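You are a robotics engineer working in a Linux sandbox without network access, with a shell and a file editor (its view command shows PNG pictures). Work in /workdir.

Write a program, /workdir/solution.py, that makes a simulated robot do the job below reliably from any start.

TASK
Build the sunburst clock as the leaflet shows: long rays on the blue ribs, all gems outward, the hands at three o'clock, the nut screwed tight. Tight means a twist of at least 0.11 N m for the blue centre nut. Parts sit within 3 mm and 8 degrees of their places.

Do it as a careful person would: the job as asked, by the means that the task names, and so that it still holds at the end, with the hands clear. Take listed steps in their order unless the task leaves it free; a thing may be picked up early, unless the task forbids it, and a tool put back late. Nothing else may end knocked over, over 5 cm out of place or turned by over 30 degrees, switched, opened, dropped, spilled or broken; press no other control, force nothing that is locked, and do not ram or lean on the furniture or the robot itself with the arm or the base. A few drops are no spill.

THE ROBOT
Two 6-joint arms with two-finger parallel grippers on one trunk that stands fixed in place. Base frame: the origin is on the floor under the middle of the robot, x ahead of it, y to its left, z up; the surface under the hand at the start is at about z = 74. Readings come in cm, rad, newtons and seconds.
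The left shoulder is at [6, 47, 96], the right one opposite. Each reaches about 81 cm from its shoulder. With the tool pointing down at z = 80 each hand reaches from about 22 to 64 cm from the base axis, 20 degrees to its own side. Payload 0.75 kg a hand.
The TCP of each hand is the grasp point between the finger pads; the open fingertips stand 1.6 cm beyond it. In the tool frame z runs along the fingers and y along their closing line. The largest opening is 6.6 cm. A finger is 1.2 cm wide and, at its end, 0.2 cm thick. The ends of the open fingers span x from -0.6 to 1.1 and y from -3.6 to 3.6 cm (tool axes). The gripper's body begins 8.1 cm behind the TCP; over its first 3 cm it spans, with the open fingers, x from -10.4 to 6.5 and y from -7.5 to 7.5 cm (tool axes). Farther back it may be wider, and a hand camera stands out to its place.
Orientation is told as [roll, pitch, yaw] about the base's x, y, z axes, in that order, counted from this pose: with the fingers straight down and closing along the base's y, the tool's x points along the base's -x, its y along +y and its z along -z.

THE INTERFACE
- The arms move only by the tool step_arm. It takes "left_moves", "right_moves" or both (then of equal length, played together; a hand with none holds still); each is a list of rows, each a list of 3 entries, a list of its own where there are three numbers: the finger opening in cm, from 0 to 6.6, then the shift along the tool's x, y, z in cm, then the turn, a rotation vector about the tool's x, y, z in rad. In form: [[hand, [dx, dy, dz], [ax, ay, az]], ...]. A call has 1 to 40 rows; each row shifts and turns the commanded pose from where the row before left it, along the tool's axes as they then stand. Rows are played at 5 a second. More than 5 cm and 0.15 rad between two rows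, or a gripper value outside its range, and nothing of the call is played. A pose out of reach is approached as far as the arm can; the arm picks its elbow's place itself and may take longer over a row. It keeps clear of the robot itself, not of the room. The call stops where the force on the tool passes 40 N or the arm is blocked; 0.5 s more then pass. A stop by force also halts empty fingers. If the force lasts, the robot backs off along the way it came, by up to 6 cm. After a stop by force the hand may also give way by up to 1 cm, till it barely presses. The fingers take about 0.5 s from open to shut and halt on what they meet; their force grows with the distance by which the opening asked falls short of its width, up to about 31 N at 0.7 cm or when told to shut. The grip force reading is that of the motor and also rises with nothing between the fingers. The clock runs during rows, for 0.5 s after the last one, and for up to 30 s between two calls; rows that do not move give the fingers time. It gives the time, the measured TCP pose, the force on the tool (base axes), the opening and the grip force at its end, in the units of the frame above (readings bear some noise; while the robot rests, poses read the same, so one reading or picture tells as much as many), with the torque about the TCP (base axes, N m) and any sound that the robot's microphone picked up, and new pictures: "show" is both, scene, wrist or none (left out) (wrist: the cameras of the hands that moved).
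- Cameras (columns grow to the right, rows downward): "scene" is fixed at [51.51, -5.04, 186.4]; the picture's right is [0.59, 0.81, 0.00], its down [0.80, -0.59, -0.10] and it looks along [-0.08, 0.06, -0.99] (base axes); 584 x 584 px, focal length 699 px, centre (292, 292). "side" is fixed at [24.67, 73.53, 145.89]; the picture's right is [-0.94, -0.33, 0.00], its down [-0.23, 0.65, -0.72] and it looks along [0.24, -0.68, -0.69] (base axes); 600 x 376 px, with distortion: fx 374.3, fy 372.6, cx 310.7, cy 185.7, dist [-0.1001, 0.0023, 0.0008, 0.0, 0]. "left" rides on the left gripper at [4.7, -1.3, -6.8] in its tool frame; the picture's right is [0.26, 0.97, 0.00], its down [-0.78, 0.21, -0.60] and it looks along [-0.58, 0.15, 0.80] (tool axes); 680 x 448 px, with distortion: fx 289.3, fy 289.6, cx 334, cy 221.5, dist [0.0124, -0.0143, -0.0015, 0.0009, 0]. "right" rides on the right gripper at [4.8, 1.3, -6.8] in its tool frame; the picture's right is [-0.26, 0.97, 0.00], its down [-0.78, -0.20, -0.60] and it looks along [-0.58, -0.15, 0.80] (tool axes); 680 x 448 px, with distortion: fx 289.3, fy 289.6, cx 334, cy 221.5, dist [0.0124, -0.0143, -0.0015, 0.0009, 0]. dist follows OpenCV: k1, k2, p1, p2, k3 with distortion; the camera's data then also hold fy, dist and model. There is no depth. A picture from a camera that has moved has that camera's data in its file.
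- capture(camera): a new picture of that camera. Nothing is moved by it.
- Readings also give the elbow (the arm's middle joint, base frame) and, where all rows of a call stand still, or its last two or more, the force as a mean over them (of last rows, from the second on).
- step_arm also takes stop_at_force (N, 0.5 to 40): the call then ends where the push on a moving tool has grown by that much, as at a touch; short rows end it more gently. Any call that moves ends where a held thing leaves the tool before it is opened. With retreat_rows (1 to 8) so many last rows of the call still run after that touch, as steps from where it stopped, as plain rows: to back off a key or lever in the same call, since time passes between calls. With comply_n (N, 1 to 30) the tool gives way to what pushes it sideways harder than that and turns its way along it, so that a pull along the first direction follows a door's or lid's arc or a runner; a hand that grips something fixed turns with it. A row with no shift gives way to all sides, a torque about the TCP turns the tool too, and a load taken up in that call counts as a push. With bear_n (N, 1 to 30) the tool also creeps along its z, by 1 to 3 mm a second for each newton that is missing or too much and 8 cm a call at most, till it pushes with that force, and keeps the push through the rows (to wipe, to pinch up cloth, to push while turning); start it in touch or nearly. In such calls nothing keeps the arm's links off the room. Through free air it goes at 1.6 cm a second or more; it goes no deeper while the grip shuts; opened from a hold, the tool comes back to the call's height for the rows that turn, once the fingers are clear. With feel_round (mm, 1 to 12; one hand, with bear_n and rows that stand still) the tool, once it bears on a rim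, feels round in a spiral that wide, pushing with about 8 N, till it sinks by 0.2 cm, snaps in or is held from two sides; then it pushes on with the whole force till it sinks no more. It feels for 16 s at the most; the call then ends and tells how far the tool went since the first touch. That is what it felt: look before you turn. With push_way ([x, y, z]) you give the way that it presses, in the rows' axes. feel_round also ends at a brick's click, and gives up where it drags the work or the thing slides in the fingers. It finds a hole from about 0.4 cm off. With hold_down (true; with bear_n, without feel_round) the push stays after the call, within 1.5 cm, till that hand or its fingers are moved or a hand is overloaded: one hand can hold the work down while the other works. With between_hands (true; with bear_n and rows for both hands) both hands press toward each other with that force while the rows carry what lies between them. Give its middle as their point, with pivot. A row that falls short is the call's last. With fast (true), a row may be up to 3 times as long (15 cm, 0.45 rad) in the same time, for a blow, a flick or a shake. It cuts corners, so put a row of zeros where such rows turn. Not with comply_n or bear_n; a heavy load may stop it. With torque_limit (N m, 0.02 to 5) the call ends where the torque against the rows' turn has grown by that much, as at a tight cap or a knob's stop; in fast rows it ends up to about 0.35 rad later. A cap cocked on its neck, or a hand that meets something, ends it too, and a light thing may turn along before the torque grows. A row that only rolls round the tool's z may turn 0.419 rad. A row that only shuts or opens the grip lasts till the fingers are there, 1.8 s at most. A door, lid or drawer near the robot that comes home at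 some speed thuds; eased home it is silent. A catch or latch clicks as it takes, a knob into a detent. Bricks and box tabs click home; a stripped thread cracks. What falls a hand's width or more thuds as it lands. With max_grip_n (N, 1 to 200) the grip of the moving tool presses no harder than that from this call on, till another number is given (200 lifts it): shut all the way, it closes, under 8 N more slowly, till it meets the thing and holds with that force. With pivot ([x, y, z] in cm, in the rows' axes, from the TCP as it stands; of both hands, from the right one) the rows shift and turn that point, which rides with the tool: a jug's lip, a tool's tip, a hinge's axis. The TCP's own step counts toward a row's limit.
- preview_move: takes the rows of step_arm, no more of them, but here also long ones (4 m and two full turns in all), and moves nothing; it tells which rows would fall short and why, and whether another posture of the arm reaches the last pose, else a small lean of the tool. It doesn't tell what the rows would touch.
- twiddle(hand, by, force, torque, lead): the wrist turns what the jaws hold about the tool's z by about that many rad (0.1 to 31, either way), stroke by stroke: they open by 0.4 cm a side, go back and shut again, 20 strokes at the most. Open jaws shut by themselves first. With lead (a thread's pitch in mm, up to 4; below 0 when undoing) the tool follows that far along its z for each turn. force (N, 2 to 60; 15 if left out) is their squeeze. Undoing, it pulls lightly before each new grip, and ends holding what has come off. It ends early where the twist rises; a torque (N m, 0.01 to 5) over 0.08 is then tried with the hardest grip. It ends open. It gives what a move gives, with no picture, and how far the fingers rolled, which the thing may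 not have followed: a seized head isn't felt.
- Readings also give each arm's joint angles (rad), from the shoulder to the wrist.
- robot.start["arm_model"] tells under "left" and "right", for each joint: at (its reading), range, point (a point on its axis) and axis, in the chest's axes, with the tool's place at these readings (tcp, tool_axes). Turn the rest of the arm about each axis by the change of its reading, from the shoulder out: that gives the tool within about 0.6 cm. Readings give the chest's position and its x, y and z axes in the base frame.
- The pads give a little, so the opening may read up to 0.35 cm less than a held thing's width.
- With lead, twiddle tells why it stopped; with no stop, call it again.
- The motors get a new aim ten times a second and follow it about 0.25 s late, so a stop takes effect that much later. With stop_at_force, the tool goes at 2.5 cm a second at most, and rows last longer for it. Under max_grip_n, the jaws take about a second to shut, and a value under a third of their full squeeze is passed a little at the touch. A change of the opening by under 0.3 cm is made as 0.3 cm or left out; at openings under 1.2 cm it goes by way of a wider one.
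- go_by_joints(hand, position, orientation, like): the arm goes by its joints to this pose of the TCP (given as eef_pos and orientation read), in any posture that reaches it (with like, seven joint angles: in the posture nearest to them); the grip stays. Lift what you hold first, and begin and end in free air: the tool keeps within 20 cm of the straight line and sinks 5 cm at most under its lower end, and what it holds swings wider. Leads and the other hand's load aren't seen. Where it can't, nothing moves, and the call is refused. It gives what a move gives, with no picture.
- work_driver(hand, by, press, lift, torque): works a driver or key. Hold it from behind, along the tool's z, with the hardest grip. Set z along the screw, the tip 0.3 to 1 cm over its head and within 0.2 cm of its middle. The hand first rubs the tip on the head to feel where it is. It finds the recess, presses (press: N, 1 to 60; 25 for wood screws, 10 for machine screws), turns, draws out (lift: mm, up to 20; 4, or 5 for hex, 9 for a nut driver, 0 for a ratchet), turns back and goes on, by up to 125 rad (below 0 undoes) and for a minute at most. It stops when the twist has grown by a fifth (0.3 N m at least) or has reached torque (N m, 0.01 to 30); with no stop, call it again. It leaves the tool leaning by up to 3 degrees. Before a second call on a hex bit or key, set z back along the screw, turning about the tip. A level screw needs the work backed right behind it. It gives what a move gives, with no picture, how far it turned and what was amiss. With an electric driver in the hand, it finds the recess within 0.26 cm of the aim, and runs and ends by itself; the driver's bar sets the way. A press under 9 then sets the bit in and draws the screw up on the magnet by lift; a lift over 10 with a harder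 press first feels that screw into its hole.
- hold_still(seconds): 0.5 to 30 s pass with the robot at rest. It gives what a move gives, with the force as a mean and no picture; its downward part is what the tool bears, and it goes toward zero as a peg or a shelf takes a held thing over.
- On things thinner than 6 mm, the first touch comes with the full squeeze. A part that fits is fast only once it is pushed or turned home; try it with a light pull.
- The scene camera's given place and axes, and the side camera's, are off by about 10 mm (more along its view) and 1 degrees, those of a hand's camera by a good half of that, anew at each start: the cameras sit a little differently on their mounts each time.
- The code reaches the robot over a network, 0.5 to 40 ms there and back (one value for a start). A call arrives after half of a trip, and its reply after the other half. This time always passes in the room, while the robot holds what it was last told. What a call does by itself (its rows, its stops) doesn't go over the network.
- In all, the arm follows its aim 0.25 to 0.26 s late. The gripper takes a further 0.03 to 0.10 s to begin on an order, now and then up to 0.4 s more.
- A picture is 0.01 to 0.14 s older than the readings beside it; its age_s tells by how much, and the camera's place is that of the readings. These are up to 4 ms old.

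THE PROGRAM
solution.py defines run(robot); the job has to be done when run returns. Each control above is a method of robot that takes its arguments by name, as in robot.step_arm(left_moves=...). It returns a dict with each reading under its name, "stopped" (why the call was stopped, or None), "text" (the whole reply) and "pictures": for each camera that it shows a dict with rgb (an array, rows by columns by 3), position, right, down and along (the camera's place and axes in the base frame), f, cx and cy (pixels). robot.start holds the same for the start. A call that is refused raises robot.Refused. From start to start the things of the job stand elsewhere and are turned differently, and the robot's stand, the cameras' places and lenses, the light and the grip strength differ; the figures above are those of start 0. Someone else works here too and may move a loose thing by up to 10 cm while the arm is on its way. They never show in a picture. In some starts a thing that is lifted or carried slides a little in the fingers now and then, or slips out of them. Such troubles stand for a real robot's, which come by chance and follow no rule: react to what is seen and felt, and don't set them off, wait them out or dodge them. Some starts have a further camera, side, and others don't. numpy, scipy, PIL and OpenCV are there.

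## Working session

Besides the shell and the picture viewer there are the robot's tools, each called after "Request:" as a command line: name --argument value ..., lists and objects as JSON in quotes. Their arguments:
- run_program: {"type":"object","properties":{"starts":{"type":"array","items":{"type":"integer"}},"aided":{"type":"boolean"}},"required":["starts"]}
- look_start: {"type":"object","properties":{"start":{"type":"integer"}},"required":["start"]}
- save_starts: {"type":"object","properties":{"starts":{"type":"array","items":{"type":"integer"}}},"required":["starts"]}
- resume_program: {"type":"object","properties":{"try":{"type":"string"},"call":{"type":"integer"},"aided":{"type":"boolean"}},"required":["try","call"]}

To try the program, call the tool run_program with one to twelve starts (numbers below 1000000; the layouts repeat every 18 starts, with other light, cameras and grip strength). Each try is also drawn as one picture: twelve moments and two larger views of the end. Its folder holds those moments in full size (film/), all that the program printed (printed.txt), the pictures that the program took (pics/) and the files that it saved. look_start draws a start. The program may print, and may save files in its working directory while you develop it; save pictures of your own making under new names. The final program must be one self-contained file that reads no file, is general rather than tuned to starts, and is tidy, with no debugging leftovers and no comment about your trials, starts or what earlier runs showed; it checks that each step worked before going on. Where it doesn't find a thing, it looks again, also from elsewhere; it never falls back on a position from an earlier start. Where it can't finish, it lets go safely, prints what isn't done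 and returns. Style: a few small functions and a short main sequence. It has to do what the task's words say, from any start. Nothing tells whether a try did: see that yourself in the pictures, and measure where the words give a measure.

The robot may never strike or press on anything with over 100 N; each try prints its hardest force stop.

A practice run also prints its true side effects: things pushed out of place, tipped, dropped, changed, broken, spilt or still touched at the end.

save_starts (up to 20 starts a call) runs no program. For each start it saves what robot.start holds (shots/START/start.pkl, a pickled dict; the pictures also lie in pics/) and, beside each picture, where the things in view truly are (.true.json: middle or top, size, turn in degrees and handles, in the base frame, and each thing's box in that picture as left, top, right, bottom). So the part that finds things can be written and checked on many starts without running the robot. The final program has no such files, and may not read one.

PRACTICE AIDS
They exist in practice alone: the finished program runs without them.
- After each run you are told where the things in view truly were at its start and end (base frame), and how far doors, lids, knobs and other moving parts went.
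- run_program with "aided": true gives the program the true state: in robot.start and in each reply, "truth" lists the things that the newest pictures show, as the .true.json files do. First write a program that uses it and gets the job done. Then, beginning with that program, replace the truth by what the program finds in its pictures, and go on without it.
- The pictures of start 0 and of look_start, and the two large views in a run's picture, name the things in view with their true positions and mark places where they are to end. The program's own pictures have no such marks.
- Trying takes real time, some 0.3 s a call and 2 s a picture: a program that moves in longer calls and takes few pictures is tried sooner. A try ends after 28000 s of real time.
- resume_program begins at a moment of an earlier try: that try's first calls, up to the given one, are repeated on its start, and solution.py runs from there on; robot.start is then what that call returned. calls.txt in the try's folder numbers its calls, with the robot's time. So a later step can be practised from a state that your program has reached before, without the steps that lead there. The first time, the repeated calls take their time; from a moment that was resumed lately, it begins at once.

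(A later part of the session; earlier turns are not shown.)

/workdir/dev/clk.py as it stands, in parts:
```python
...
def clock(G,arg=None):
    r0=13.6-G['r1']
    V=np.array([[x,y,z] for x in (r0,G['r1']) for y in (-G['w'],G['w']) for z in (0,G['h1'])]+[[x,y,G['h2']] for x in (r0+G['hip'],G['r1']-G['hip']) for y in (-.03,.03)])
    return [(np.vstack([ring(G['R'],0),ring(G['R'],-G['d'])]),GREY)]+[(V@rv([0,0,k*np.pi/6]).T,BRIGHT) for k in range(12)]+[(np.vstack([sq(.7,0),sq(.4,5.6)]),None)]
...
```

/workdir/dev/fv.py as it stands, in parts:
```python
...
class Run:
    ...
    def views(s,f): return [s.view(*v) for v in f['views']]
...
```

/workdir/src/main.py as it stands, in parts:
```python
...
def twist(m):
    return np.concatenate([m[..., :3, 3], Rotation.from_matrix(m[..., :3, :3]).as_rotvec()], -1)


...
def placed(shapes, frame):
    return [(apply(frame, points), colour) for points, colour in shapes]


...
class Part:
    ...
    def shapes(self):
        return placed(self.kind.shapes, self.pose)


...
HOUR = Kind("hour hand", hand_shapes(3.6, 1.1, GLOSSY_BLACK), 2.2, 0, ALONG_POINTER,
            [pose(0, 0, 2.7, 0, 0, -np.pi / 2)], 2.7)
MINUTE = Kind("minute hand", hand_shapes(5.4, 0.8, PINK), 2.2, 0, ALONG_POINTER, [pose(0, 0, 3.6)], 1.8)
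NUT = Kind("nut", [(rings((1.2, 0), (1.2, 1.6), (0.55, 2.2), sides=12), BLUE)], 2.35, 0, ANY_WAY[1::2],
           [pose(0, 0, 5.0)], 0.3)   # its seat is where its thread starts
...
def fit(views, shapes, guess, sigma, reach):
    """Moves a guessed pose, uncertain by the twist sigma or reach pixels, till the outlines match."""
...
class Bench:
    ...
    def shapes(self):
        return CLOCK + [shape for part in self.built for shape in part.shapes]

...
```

```bash
cd /workdir && cat > dev/tr.sh <<'E'
#!/bin/bash
# tr.sh RUN [from] [to]: main events
awk -v a=${2:-0} -v b=${3:-99999} '{n=substr($1,2)+0} n>=a && n<=b' /workdir/runs/$1/trace.txt | grep -v "  turn \|fit measure\|fit gem\|glide\|stage\|fit check_rays\|follow_clock\|^\S* \S* route\|   grip\|stops so far: ., the hardest at .. N'\]$" | cut -c1-${W:-150}
E
chmod +x dev/tr.sh; for s in 21 25 32; do echo == $s; grep "MISHAP\|BUILT\|PUT\|lower\|STUCK\|parts" runs/019_start$s/trace.txt | cut -c1-130; done
```

```text
== 21
[32 68s] parts 0 built nut(49.8,30.3,15) dial(54.8,-20.4,90) minute hand(48.1,-38.2,0) hour hand(62.6,-34.9,-105) long ray(60.8,17
[47 126s]    lower -0.01 span 56.3
[50 130s] BUILT long ray 1
[63 161s]    lower 0.20 span 59.2
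[66 165s] BUILT long ray 2
[78 191s] PUT DOWN long ray [39.   10.44 75.5 ]
[95 236s]    lower 0.60 span 52.6
[104 257s]    lower 0.63 span 52.8
[111 272s]    lower 0.03 span 52.9
[114 275s] BUILT long ray 3
[129 324s] PUT DOWN long ray [41.49 13.45 75.5 ]
[147 373s]    lower 0.11 span 57.9
[150 375s] BUILT long ray 4
[166 411s]    lower 0.45 span 57.7
[172 422s]    lower -0.12 span 57.2
[175 426s] BUILT short ray 5
[188 456s]    lower -0.16 span 54.4
[191 459s] BUILT short ray 6
[204 484s]    lower 0.06 span 59.1
[207 488s] BUILT short ray 7
[210 499s] MISHAP a pose is out of reach
[214 509s] parts 7 built nut(49.8,30.5,15) minute hand(48.1,-38.3,0) hour hand(62.6,-34.8,-105) dial(55.1,-20.5,95) short ray(37.1
[233 559s]    lower 0.49 span 58.3
[240 574s]    lower 0.21 span 56.4
[243 578s] BUILT short ray 8
[256 605s]    lower 0.06 span 57.0
[259 608s] BUILT short ray 9
[272 638s] PUT DOWN short ray [36.51 13.6  75.5 ]
[289 686s]    lower 0.25 span 58.9
[292 688s] BUILT short ray 10
[295 696s] MISHAP a pose is out of reach
[299 706s] parts 10 built nut(50.0,30.4,15) minute hand(48.2,-38.3,0) hour hand(62.5,-34.8,-105) dial(55.0,-20.3,90) short ray(43.
[302 718s] MISHAP a pose is out of reach
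[306 728s] parts 10 built nut(50.0,30.4,15) minute hand(48.2,-38.3,0) hour hand(62.5,-34.8,-105) dial(55.0,-20.3,90) short ray(43.
[309 741s] MISHAP a pose is out of reach
[326 774s] parts 10 built nut(50.0,30.7,25) minute hand(48.2,-38.6,0) dial(55.0,-20.3,95) hour hand(62.5,-35.3,-105) short ray(43.
[342 821s]    lower 0.08 span 58.4
[345 829s] BUILT short ray 11
[348 845s] MISHAP the short ray is not where it was
[352 855s] parts 11 built nut(49.9,30.4,15) minute hand(48.1,-38.4,0) hour hand(62.4,-34.9,-100) dial(54.9,-20.4,90) short ray(35.
[355 867s] MISHAP a pose is out of reach
[359 877s] parts 11 built nut(49.9,30.4,15) minute hand(48.1,-38.4,0) dial(54.9,-20.4,90) hour hand(62.4,-34.9,-100) short ray(35.
[362 890s] MISHAP a pose is out of reach
[379 924s] parts 11 built nut(49.9,30.6,5) dial(54.9,-20.4,90) minute hand(48.1,-38.6,0) hour hand(62.6,-35.1,-105) short ray(55.4
[385 956s] MISHAP the short ray is not where it was
[389 968s] parts 11 built nut(49.9,30.4,15) minute hand(48.1,-38.4,0) dial(54.9,-20.4,90) hour hand(62.4,-34.9,-100) short ray(35.
[392 981s] MISHAP a pose is out of reach
[396 991s] parts 11 built nut(49.9,30.4,15) minute hand(48.1,-38.4,0) dial(54.9,-20.4,90) hour hand(62.4,-34.9,-100) short ray(35.
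[399 1003s] MISHAP a pose is out of reach
[403 1013s] parts 11 built nut(49.9,30.4,15) minute hand(48.1,-38.4,0) dial(54.9,-20.4,90) hour hand(62.4,-34.9,-100) short ray(35
[406 1026s] MISHAP a pose is out of reach
[423 1060s] parts 11 built nut(49.9,30.6,25) dial(54.9,-20.4,90) minute hand(48.1,-38.6,0) hour hand(62.6,-35.1,-105) short ray(55
[426 1078s] MISHAP the short ray is not where it was
[430 1089s] parts 11 built nut(49.9,30.4,15) minute hand(48.1,-38.4,0) dial(54.9,-20.4,90) hour hand(62.4,-34.9,-100) short ray(35
[433 1102s] MISHAP a pose is out of reach
[437 1112s] parts 11 built nut(49.9,30.4,15) minute hand(48.1,-38.4,0) dial(54.9,-20.4,90) hour hand(62.4,-34.9,-100) short ray(35
[440 1124s] MISHAP a pose is out of reach
[444 1134s] parts 11 built nut(49.9,30.4,15) minute hand(48.1,-38.4,0) dial(54.9,-20.4,90) hour hand(62.4,-34.9,-100) short ray(35
[447 1147s] MISHAP a pose is out of reach
[447 1147s] STUCK a step fails again and again
== 25
[32 67s] parts 0 built nut(42.6,26.6,15) dial(52.9,-28.9,-100) hour hand(47.1,-48.1,-165) minute hand(41.4,-43.1,0) short ray(34.4
[54 146s]    lower 0.49 span 57.5
[62 163s]    lower -0.15 span 57.5
[65 166s] BUILT long ray 1
[77 193s]    lower 0.19 span 59.1
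[80 196s] BUILT long ray 2
[93 232s] PUT DOWN long ray [40.77 14.45 75.65]
[110 282s]    lower 0.52 span 57.6
[119 302s]    lower 0.38 span 57.5
[128 323s]    lower 0.47 span 57.7
[133 332s] PUT DOWN long ray [ 40.03 -21.48  75.65]
[144 362s] MISHAP a pose is out of reach
[145 364s] MISHAP a pose is out of reach
[147 367s] MISHAP a pose is out of reach
[149 370s] MISHAP a pose is out of reach
[150 372s] MISHAP a pose is out of reach
[152 376s] MISHAP a pose is out of reach
[154 379s] MISHAP a pose is out of reach
[156 382s] MISHAP a pose is out of reach
[157 384s] MISHAP a pose is out of reach
[157 384s] STUCK a step fails again and again
[159 387s] MISHAP a pose is out of reach
[161 390s] MISHAP a pose is out of reach
[162 392s] MISHAP a pose is out of reach
== 32
[32 66s] parts 0 built nut(51.8,17.4,15) dial(61.0,-34.9,125) minute hand(52.3,-48.4,0) hour hand(62.0,-48.4,0) long ray(56.5,33.6
[45 113s] PUT DOWN long ray [40.73  3.6  75.69]
[62 158s]    lower -0.20 span 56.5
[65 161s] BUILT long ray 1
[78 196s] PUT DOWN long ray [45.75  3.62 75.69]
[92 235s]    lower -0.05 span 59.1
[95 237s] BUILT long ray 2
[109 280s] PUT DOWN long ray [43.32  0.61 75.69]
[123 316s]    lower -0.05 span 52.8
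[126 318s] BUILT long ray 3
[139 352s] PUT DOWN long ray [45.82  3.61 75.69]
[154 398s]    lower 0.05 span 59.1
[157 402s] BUILT long ray 4
[174 448s]    lower -0.01 span 54.3
[177 451s] BUILT short ray 5
[190 481s]    lower 0.11 span 54.8
[193 484s] BUILT short ray 6
[205 506s]    lower 0.09 span 59.4
[208 510s] BUILT short ray 7
[221 536s]    lower -0.16 span 56.8
[224 540s] BUILT short ray 8
[237 574s] PUT DOWN short ray [43.33  3.7  75.69]
[254 616s]    lower 0.52 span 57.6
[263 637s]    lower 0.52 span 58.1
[271 655s]    lower -0.07 span 58.3
[274 658s] BUILT short ray 9
[287 696s] PUT DOWN short ray [40.87  3.74 75.69]
[301 729s]    lower 0.06 span 58.3
[304 733s] BUILT short ray 10
[317 766s] PUT DOWN short ray [43.41  3.75 75.69]
[331 801s]    lower 0.12 span 57.8
[336 811s] BUILT short ray 11
[353 866s]    lower 0.07 span 59.3
[356 869s] BUILT short ray 12
[378 928s]    lower 0.35 span 58.4
[386 950s] MISHAP the dial is not where it was
[390 962s] parts 10 built nut(51.6,17.2,15) minute hand(52.3,-48.3,0) hour hand(62.1,-48.3,0) short ray(63.3,-16.1,-30) short ray(
[408 1010s] PUT DOWN short ray [ 60.7  -26.32  75.69]
[421 1033s]    lower 0.16 span 58.9
[424 1036s] BUILT short ray 11
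[429 1055s] MISHAP the short ray is not where it was
[433 1064s] parts 10 built nut(51.7,17.4,15) minute hand(52.2,-48.4,0) hour hand(62.2,-48.4,0) short ray(61.2,-7.1,30) short ray(6
[437 1076s] MISHAP the short ray is not where it was
[441 1087s] parts 10 built nut(51.7,17.4,15) minute hand(52.2,-48.4,0) hour hand(62.2,-48.4,0) short ray(61.2,-7.1,30) short ray(6
[447 1109s] BUILT short ray 11
[450 1126s] MISHAP the short ray is not where it was
[454 1136s] parts 11 built nut(51.7,17.4,15) minute hand(52.2,-48.4,0) hour hand(62.2,-48.4,0) short ray(57.7,31.4,-175) dial(52.2
[458 1148s] MISHAP the short ray is not where it was
[462 1157s] parts 11 built nut(51.7,17.4,15) minute hand(52.2,-48.4,0) hour hand(62.2,-48.4,0) short ray(67.2,31.4,180) dial(52.2,
[468 1172s] MISHAP the short ray is not where it was
[472 1181s] parts 11 built nut(51.7,17.4,15) minute hand(52.2,-48.4,0) hour hand(62.2,-48.4,0) short ray(57.0,31.4,-175) dial(52.2
[476 1195s] MISHAP the short ray is not where it was
[476 1195s] STUCK a step fails again and again
```

```bash
cd /workdir && for s in 18 26 30; do echo == $s; grep "MISHAP\|PUT\|STUCK" runs/019_start$s/trace.txt | cut -c1-130; grep "lower" runs/019_start$s/trace.txt | awk '{printf "%s ",$4}'; echo;  grep "depth" runs/019_start$s/trace.txt | awk '{printf "%s ",$4}'; echo; grep "turn j6\|screw" runs/019_start$s/trace.txt | awk '{if ($3=="turn") printf "%s ",$7; else printf "| %s\n", $0}' | tail -6 | cut -c1-220; done
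```

```text
== 18
[77 176s] PUT DOWN long ray [33.29 10.64 75.61]
[161 354s] PUT DOWN short ray [38.31 22.59 75.61]
0.10 0.13 0.19 0.18 0.02 0.24 0.19 -0.07 0.15 0.01 0.01 -0.05 0.65 0.23 0.30 -0.12 -0.15 0.19 
-0.04 0.00 0.02 0.04 0.11 0.15 0.23 0.21 0.25 0.33 0.35 0.38 0.43 0.46 0.51 0.52 0.52 
-0.01 -0.01 0.04 -0.00 0.02 -0.02 0.01 0.01 -0.01 -0.01 | [549 1091s]    screw False 11 torque -0.01 nut [ 0.18 -0.12  0.11] w 2.27 tilt 12
-0.02 0.02 -0.01 0.01 0.07 -0.04 0.00 0.01 -0.03 -0.06 | [565 1115s]    screw False 11 torque -0.06 nut [ 0.07 -0.09 -0.46] w 2.3 tilt 12
-0.03 -0.03 -0.01 -0.03 0.00 0.01 0.05 0.06 -0.03 0.07 | [581 1140s]    screw False 11 torque 0.07 nut [ 0.25 -0.13 -0.01] w 2.17 tilt 12
-0.02 -0.03 -0.04 -0.05 -0.05 0.04 0.07 0.06 0.13 0.12 | [597 1165s]    screw False 11 torque 0.12 nut [ 0.31 -0.17  0.33] w 2.23 tilt 12
0.13 0.18 0.04 0.22 | [607 1183s]    screw True 11 torque 0.22 nut [0.29 0.56 0.03] w 2.17 tilt 13
0.21 | [614 1195s]    screw True 11 torque 0.21 nut [-0.17  0.37 -0.22] w 2.17 tilt 12
== 26
[236 481s] PUT DOWN short ray [30.48 -8.55 75.54]
[251 516s] PUT DOWN short ray [50.46 18.39 75.54]
[292 606s] MISHAP the hour hand is not where it was
0.10 0.13 0.07 0.11 -0.02 0.14 0.23 0.15 0.57 0.22 0.17 0.08 0.15 0.07 0.19 -0.08 0.02 
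0.12 0.16 0.25 0.33 0.43 0.44 0.53 0.55 0.56 0.59 
0.05 -0.00 0.02 -0.00 0.03 0.03 -0.00 0.02 0.03 0.02 0.00 0.07 0.01 0.01 0.02 0.06 0.02 0.03 | [475 920s]    screw False 19 torque 0.03 nut [-0.12 -0.08 -0.12] w 2.14 tilt 1
0.06 0.04 0.01 0.06 0.03 0.03 0.03 0.03 0.04 0.07 0.05 0.07 0.04 0.02 0.03 0.04 0.01 0.03 | [500 957s]    screw False 19 torque 0.03 nut [-0.05 -0.11 -0.1 ] w 2.14 tilt 1
0.05 0.03 0.01 0.02 0.07 0.03 0.02 0.09 0.03 0.04 0.02 -0.02 -0.00 0.01 0.04 -0.01 0.02 -0.00 | [525 993s]    screw False 19 torque -0.00 nut [ 0.05 -0.11  0.12] w 2.17 tilt 1
0.06 0.05 0.05 -0.00 0.01 0.05 0.05 0.05 0.09 0.02 0.06 0.05 0.04 0.04 -0.00 0.04 0.08 0.09 | [550 1028s]    screw False 19 torque 0.09 nut [-0.07 -0.08 -0.13] w 2.17 tilt 1
0.07 0.16 0.14 0.18 | [561 1049s]    screw True 19 torque 0.18 nut [ 0.18  0.14 -0.3 ] w 2.14 tilt 1
0.19 | [568 1061s]    screw True 19 torque 0.19 nut [-0.09  0.   -0.11] w 2.17 tilt 1
== 30
[211 460s] PUT DOWN short ray [36.19 -8.25 75.56]
[216 477s] MISHAP the short ray is not where it was
[232 518s] PUT DOWN short ray [36.32 15.75 75.56]
0.11 -0.20 0.21 0.08 0.17 0.25 0.02 0.19 0.03 0.12 0.06 0.07 0.02 0.21 -0.09 0.16 
-0.02 -0.05 0.01 0.05 0.06 0.13 0.14 0.18 0.21 0.28 0.30 0.34 0.40 0.39 0.42 0.45 0.43 0.53 0.54 0.56 
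-0.03 -0.02 -0.03 -0.05 -0.04 -0.09 -0.07 -0.03 | [547 1086s]    screw False 9 torque -0.03 nut [-0.07 -0.45  0.22] w 2.31 tilt 19
-0.05 -0.04 0.01 -0.05 -0.01 -0.03 -0.07 -0.04 | [561 1107s]    screw False 9 torque -0.04 nut [-0.06 -0.33  0.1 ] w 2.16 tilt 19
-0.03 -0.01 -0.02 -0.03 -0.07 -0.06 -0.05 -0.09 | [575 1128s]    screw False 9 torque -0.09 nut [-0.1  -0.49  0.42] w 2.29 tilt 19
0.00 0.00 -0.03 -0.06 -0.08 -0.09 -0.08 -0.04 | [589 1149s]    screw False 9 torque -0.04 nut [-0.05 -0.31 -0.06] w 2.31 tilt 19
0.01 0.04 0.14 0.11 0.06 0.15 0.17 0.24 | [603 1170s]    screw True 9 torque 0.24 nut [-0.06 -0.31 -0.03] w 2.16 tilt 19
0.05 0.19 | [611 1183s]    screw True 9 torque 0.19 nut [ 0.03 -0.1  -0.17] w 2.16 tilt 18
```

```bash
cd /workdir/dev && cat > hands.py <<'E'
from fv import *
import sys
for run in sys.argv[1:]:
    r=Run(run); print(run)
    for f in r.fits:
        if f['by']=='look_at_nut' or f['by']=='fit_next' and f['name']=='nut':
            c=[g for g in r.fits if g['n']<=f['n'] and g['by']=='follow_clock'][-1]
            v=r.views(f)[0]; clock=c['pose']; out=[]
            cover=placed(NUT.shapes,inv(clock)@f['pose'])
            for k,over in ((HOUR,placed(MINUTE.shapes,MINUTE.seats[0])+cover),(MINUTE,cover)):
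                sh=k.shapes[:1]+[(p,None) for p,_ in k.shapes[1:]+placed(over,inv(k.seats[0]))]
                g=fit([v],sh,clock@k.seats[0],(.05,.05,.05,.01,.01,.15),20)
                t=twist(inv(clock@k.seats[0])@g.pose); out.append('%5.1f (%.2f)'%(np.degrees(t[5]),g.support))
            print('  ',f['n'],'clock %.1f'%np.degrees(twist(clock)[5]),'nut z %.2f'%(f['pose']-clock)[2,3],*out)
E
python3 hands.py 019_start18 019_start26 019_start30
```

```text
019_start18
   373 clock 0.0 nut z 5.02  -0.2 (0.00)  -1.0 (0.98)
   376 clock -0.6 nut z 5.06  -1.1 (0.68)   0.7 (0.69)
   392 clock -0.8 nut z 5.02  -1.1 (0.61)   0.8 (0.67)
   408 clock -0.8 nut z 5.00  -1.1 (0.68)   1.0 (0.66)
   424 clock -0.6 nut z 4.99  -1.0 (0.68)   0.2 (0.70)
   440 clock -0.4 nut z 4.95  -0.8 (0.70)  -0.0 (0.60)
   456 clock -0.3 nut z 4.88  -0.7 (0.70)   0.2 (0.70)
   472 clock 0.3 nut z 4.81  -0.4 (0.67)   1.1 (0.68)
   488 clock 0.0 nut z 4.80  -0.8 (0.69)   0.7 (0.58)
   504 clock -0.0 nut z 4.77  -1.1 (0.61)   0.8 (0.68)
   520 clock 0.1 nut z 4.72  -0.7 (0.67)   0.9 (0.65)
   536 clock 0.1 nut z 4.68  -0.8 (0.64)   0.8 (0.68)
   552 clock 0.0 nut z 4.64  -0.8 (0.64)   0.7 (0.70)
   568 clock 0.2 nut z 4.60  -0.9 (0.64)  -1.2 (0.67)
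   584 clock 0.1 nut z 4.57  -0.6 (0.68)   3.4 (0.77)
   600 clock 0.1 nut z 4.50  -3.7 (0.63)  -0.3 (0.69)
   610 clock -0.2 nut z 4.51  -5.9 (0.71)  -2.7 (0.58)
   617 clock -0.9 nut z 4.51  -6.0 (0.71)  -2.9 (0.61)
019_start26
   376 clock -0.1 nut z 4.97   1.3 (0.52)  -1.1 (0.78)
   379 clock -0.0 nut z 4.89  13.5 (0.07)   0.5 (0.74)
   404 clock -0.7 nut z 4.84  13.2 (0.03)   0.1 (0.61)
   429 clock -0.1 nut z 4.79  13.2 (0.07)  -2.0 (0.69)
   454 clock -1.2 nut z 4.69  14.0 (0.07)  -4.2 (0.62)
   479 clock -0.9 nut z 4.60  11.8 (0.07)  -3.2 (0.65)
   504 clock -0.7 nut z 4.57  -0.6 (0.73)  -2.5 (0.68)
   529 clock -0.5 nut z 4.48  12.5 (0.07)  -2.1 (0.67)
   554 clock -0.3 nut z 4.44  12.4 (0.14)  -3.9 (0.76)
   564 clock -0.3 nut z 4.43  11.8 (0.14)  -6.1 (0.58)
   571 clock -1.0 nut z 4.44  11.8 (0.13)  -6.6 (0.60)
019_start30
   352 clock -0.5 nut z 5.00  -0.0 (0.00)  -0.2 (0.95)
   354 clock 0.0 nut z 5.06  -1.2 (0.75)   0.3 (0.55)
   368 clock 0.1 nut z 5.05   0.2 (0.69)   0.1 (0.50)
   382 clock 0.1 nut z 5.02   0.3 (0.62)   0.6 (0.50)
   396 clock -0.0 nut z 4.96   0.1 (0.67)   0.7 (0.55)
   410 clock 0.1 nut z 4.96  -0.1 (0.73)  -2.1 (0.65)
   424 clock 0.0 nut z 4.91   0.0 (0.76)  -1.7 (0.40)
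   438 clock -0.3 nut z 4.89  -0.0 (0.69)  -1.9 (0.65)
   452 clock 0.2 nut z 4.84   0.3 (0.78)  -1.1 (0.70)
   466 clock 0.1 nut z 4.81  -0.0 (0.64)  -0.5 (0.60)
   480 clock 0.2 nut z 4.75   0.1 (0.67)  -0.0 (0.45)
   494 clock 0.1 nut z 4.72   0.0 (0.75)   0.1 (0.55)
   508 clock -0.2 nut z 4.69  -0.0 (0.78)  -0.0 (0.55)
   522 clock 0.1 nut z 4.62  -0.0 (0.72)   0.3 (0.60)
   536 clock 0.1 nut z 4.63   0.0 (0.75)   0.0 (0.65)
   550 clock 0.1 nut z 4.58   0.0 (0.61)   0.2 (0.60)
   564 clock 0.1 nut z 4.54  -0.0 (0.76)   0.1 (0.60)
   578 clock 0.1 nut z 4.57   0.0 (0.75)   0.3 (0.65)
   592 clock 0.0 nut z 4.47  -0.6 (0.69)  -0.8 (0.65)
   606 clock -0.6 nut z 4.46  -5.8 (0.85)  -6.7 (0.35)
   614 clock -1.3 nut z 4.44  -6.6 (0.76)  -7.3 (0.30)
```

```bash
cd /workdir && grep -B3 "MISHAP a pose" runs/019_start21/trace.txt | cut -c1-420 | head -24; echo; grep -B3 "MISHAP a pose" runs/019_start25/trace.txt | cut -c1-420 | head -16; ls /tmp/x_*
```

```text
[209 495s] route short ray [ 34.68 -30.94  75.5 ] right grip [-2.46  0.    1.05] tilt 33 to [3.93 6.8 ] None
[210 499s] !! step_arm None ["right hand out of reach, approached as far as the arm can: row 5 (row 5: the arm would meet the robot's body; short by 2.1 cm and 0.0 rad)"]
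[210 499s]    rebase [-1.52  0.25  2.22 -0.64 -0.1  -0.63]
[210 499s] MISHAP a pose is out of reach
--
[294 693s] route short ray [ 34.68 -30.96  75.47] right grip [-1.46  0.    1.05] tilt 33 to [3.93 6.8 ] None
[295 696s] !! step_arm None ["right hand out of reach, approached as far as the arm can: row 4 (row 4: the arm would meet the robot's body; short by 1.7 cm and 0.0 rad)"]
[295 696s]    rebase [-1.28  0.44  1.5  -1.07 -0.27 -0.54]
[295 696s] MISHAP a pose is out of reach
--
[301 716s] route short ray [ 34.69 -30.93  75.48] right grip [-1.46  0.    1.05] tilt 33 to [3.93 6.8 ] None
[302 718s] !! step_arm None ["right hand out of reach, approached as far as the arm can: row 4 (row 4: the arm would meet the robot's body; short by 2.2 cm and 0.0 rad)"]
[302 718s]    rebase [-1.11  0.19  1.66  0.11 -0.01  0.14]
[302 718s] MISHAP a pose is out of reach
--
[308 738s] route short ray [ 34.68 -30.91  75.49] right grip [-1.46  0.    1.05] tilt 33 to [3.93 6.8 ] None
[309 741s] !! step_arm None ["right hand out of reach, approached as far as the arm can: row 4 (row 4: the arm would meet the robot's body; short by 2.2 cm and 0.0 rad)"]
[309 741s]    rebase [-0.97 -0.3   1.82  0.06  0.28  0.03]
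[309 741s] MISHAP a pose is out of reach
--
[354 864s] route short ray [ 34.68 -30.9   75.46] right grip [-1.46  0.    1.05] tilt 33 to [3.93 6.8 ] None
[355 867s] !! step_arm None ["right hand out of reach, approached as far as the arm can: row 4 (row 4: the arm would meet the robot's body; short by 2.0 cm and 0.0 rad)"]
[355 867s]    rebase [-0.98  0.25  1.96 -0.05 -0.07 -0.11]
[355 867s] MISHAP a pose is out of reach

[142 355s]    grip 0 1.1 [ 40.26 -21.65  77.17]
[144 362s] !! step_arm None ["right hand out of reach, approached as far as the arm can: row 2 (row 2: the arm would meet the robot's body; short by 0.8 cm and 0.0 rad)"]
[144 362s]    rebase [-0.27  1.29  0.29 -0.59 -0.   -0.3 ]
[144 362s] MISHAP a pose is out of reach
[145 364s] !! step_arm None ["right hand out of reach, approached as far as the arm can: row 7 (row 7: the arm would meet the robot's body; short by 0.3 cm and 0.0 rad)"]
[145 364s]    rebase [ 0.11 -0.07  0.38  0.35  0.12  0.3 ]
[145 364s] MISHAP a pose is out of reach
[147 367s] !! step_arm None ["right hand out of reach, approached as far as the arm can: row 1 (row 1: the arm would meet the robot's body; short by 0.4 cm and 0.0 rad)"]
[147 367s]    rebase [-0.07  0.69  0.7   0.05 -0.12 -0.08]
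[147 367s] MISHAP a pose is out of reach
[149 370s] !! step_arm None ["right hand out of reach, approached as far as the arm can: row 1 (row 1: the arm would meet the robot's body; short by 0.9 cm and 0.017 rad)"]
[149 370s]    rebase [-0.26  0.66  0.09  0.99 -0.06  0.66]
[149 370s] MISHAP a pose is out of reach
[150 372s] !! step_arm None ["right hand out of reach, approached as far as the arm can: row 7 (row 7: the arm would meet the robot's body; short by 0.3 cm and 0.0 rad)"]
[150 372s]    rebase [-0.09 -0.09  0.24  0.17 -0.04  0.04]
[150 372s] MISHAP a pose is out of reach
/tmp/x_hub.py
/tmp/x_hub2.py
/tmp/x_hub3.py
/tmp/x_ins.py
/tmp/x_nonut.py
/tmp/x_nut1.py
/tmp/x_nut2.py
/tmp/x_nut3.py
/tmp/x_nut4.py
/tmp/x_steps.py
```

```bash
cd /workdir && W=170 dev/tr.sh 019_start32 357 480
```

```text
[360 882s]    located dial [ 61.11 -34.93  75.17  -0.11   0.15 128.71] tilt 0
[362 884s]    located dial [ 61.09 -34.94  75.16   0.     0.2  128.75] tilt 0
[367 897s]       fit look_at_held held 1 sup 0.88 sc 243 at [ 53.82 -11.18  85.81] moved [-0.02  0.02  0.03  0.31  0.2   1.59]
[367 897s]       fit look_at_held held 1 sup 0.85 sc 242 at [ 53.83 -11.19  85.81] moved [-0.02  0.02  0.03  0.5   0.12 -0.  ]
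[378 928s]    lower 0.35 span 58.4
[381 931s]       fit fit_next dial 1 sup 0.83 sc 213 at [ 53.88 -11.32  78.82] moved [ 0.04  0.01  0.41 -1.27 -2.88  1.16]
[381 931s] NEXT dial
[383 940s]    located dial [ 54.1  -11.47  78.44  -0.06   9.06  23.8 ] tilt 9
[386 950s] MISHAP the dial is not where it was
[390 962s] parts 10 built nut(51.6,17.2,15) minute hand(52.3,-48.3,0) hour hand(62.1,-48.3,0) short ray(63.3,-16.1,-30) short ray(61.3,-7.1,30) dial(62.1,-47.8,-175)
[390 962s] NEXT short ray
[392 970s]    located short ray [ 61.38 -15.5   77.69   0.48   1.11 -30.99] tilt 1
[394 979s]    located short ray [ 62.44 -16.92  76.3   -7.45   4.05 -26.69] tilt 8
[396 988s]    located short ray [ 61.93 -15.26  76.33   4.96 -17.41 -33.02] tilt 18
[398 993s]    located short ray [ 61.98 -15.34  76.59   5.57 -19.42 -34.14] tilt 20
[403 1000s]       fit look_at_held held 1 sup 0.34 sc 68 at [ 62.31 -16.44  81.48] moved [ 0.08 -0.02  0.04  0.39  0.58 -1.48]
[403 1000s]       fit look_at_held held 1 sup 0.41 sc 81 at [ 62.33 -16.38  81.3 ] moved [ 0.01 -0.06  0.21  2.71 18.82  3.  ]
[408 1010s] PUT DOWN short ray [ 60.7  -26.32  75.69]
[408 1010s] NEXT short ray
[410 1012s]    located short ray [ 60.12 -26.22  75.69   0.02  -0.12   0.81] tilt 0
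[412 1016s]    located short ray [ 60.11 -26.21  75.68   0.14  -0.36   0.89] tilt 0
[417 1024s]       fit look_at_held held 1 sup 0.77 sc 208 at [ 59.95 -14.66  80.64] moved [ 0.02 -0.03 -0.05  0.06  1.06  0.59]
[417 1024s]       fit look_at_held held 1 sup 0.74 sc 208 at [ 59.95 -14.67  80.63] moved [ 0.02 -0.02 -0.05 -1.01  1.29  0.52]
[421 1033s]    lower 0.16 span 58.9
[424 1036s]       fit fit_next short ray 1 sup 0.99 sc 331 at [ 60.68 -15.2   77.85] moved [ 0.1   0.14  0.06 -0.65 -2.83  0.72]
[424 1036s] BUILT short ray 11
[424 1036s] NEXT short ray
[426 1041s]    located short ray [62.77 -6.13 77.5  -5.23 10.95 27.85] tilt 12
[429 1055s] MISHAP the short ray is not where it was
[433 1064s] parts 10 built nut(51.7,17.4,15) minute hand(52.2,-48.4,0) hour hand(62.2,-48.4,0) short ray(61.2,-7.1,30) short ray(61.2,31.4,-5) dial(52.2,-8.1,120)
[433 1064s] NEXT short ray
[435 1072s]    located short ray [62.26 -7.14 76.1  -1.23 -7.94 34.32] tilt 8
[437 1076s] MISHAP the short ray is not where it was
[441 1087s] parts 10 built nut(51.7,17.4,15) minute hand(52.2,-48.4,0) hour hand(62.2,-48.4,0) short ray(61.2,-7.1,30) short ray(61.2,31.4,-5) dial(52.2,-8.1,125)
[441 1087s] NEXT short ray
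[443 1095s]    located short ray [62.39 -7.09 75.82 -2.26 -9.09 33.53] tilt 9
[445 1104s]    located short ray [60.52 -7.32 77.77  1.82 -2.37 30.83] tilt 3
[447 1109s]    located short ray [60.52 -7.34 77.77  0.4  -2.69 30.65] tilt 3
[447 1109s] BUILT short ray 11
[447 1109s] NEXT short ray
[450 1126s] MISHAP the short ray is not where it was
[454 1136s] parts 11 built nut(51.7,17.4,15) minute hand(52.2,-48.4,0) hour hand(62.2,-48.4,0) short ray(57.7,31.4,-175) dial(52.2,-8.1,120)
[454 1136s] NEXT short ray
[456 1143s]    located short ray [ 57.07  28.52  75.78  -8.88   1.06 129.44] tilt 7
[458 1148s] MISHAP the short ray is not where it was
[462 1157s] parts 11 built nut(51.7,17.4,15) minute hand(52.2,-48.4,0) hour hand(62.2,-48.4,0) short ray(67.2,31.4,180) dial(52.2,-8.1,120)
[462 1157s] NEXT short ray
[464 1165s]    located short ray [  65.18   31.02   75.64   -0.27    0.02 -178.7 ] tilt 0
[466 1168s]    located short ray [  62.83   30.92   75.63   -0.1     0.05 -179.29] tilt 0
[468 1172s] MISHAP the short ray is not where it was
[472 1181s] parts 11 built nut(51.7,17.4,15) minute hand(52.2,-48.4,0) hour hand(62.2,-48.4,0) short ray(57.0,31.4,-175) dial(52.2,-8.1,120)
[472 1181s] NEXT short ray
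[474 1189s]    located short ray [  56.44   30.86   75.74    0.08    0.27 -179.05] tilt 0
[476 1195s] MISHAP the short ray is not where it was
[476 1195s] STUCK a step fails again and again
```

```bash
cd /workdir; ls; wc -l src/*
```

```text
dev
lst.py
mk.sh
pics
runs
shots
solution.py
src
src_old1
start0
   188 src/a_geom.py
   144 src/b_vision.py
   231 src/c_arm.py
   529 src/d_job.py
  1092 src/main.py
    96 src/z_shim.py
  2280 total
```

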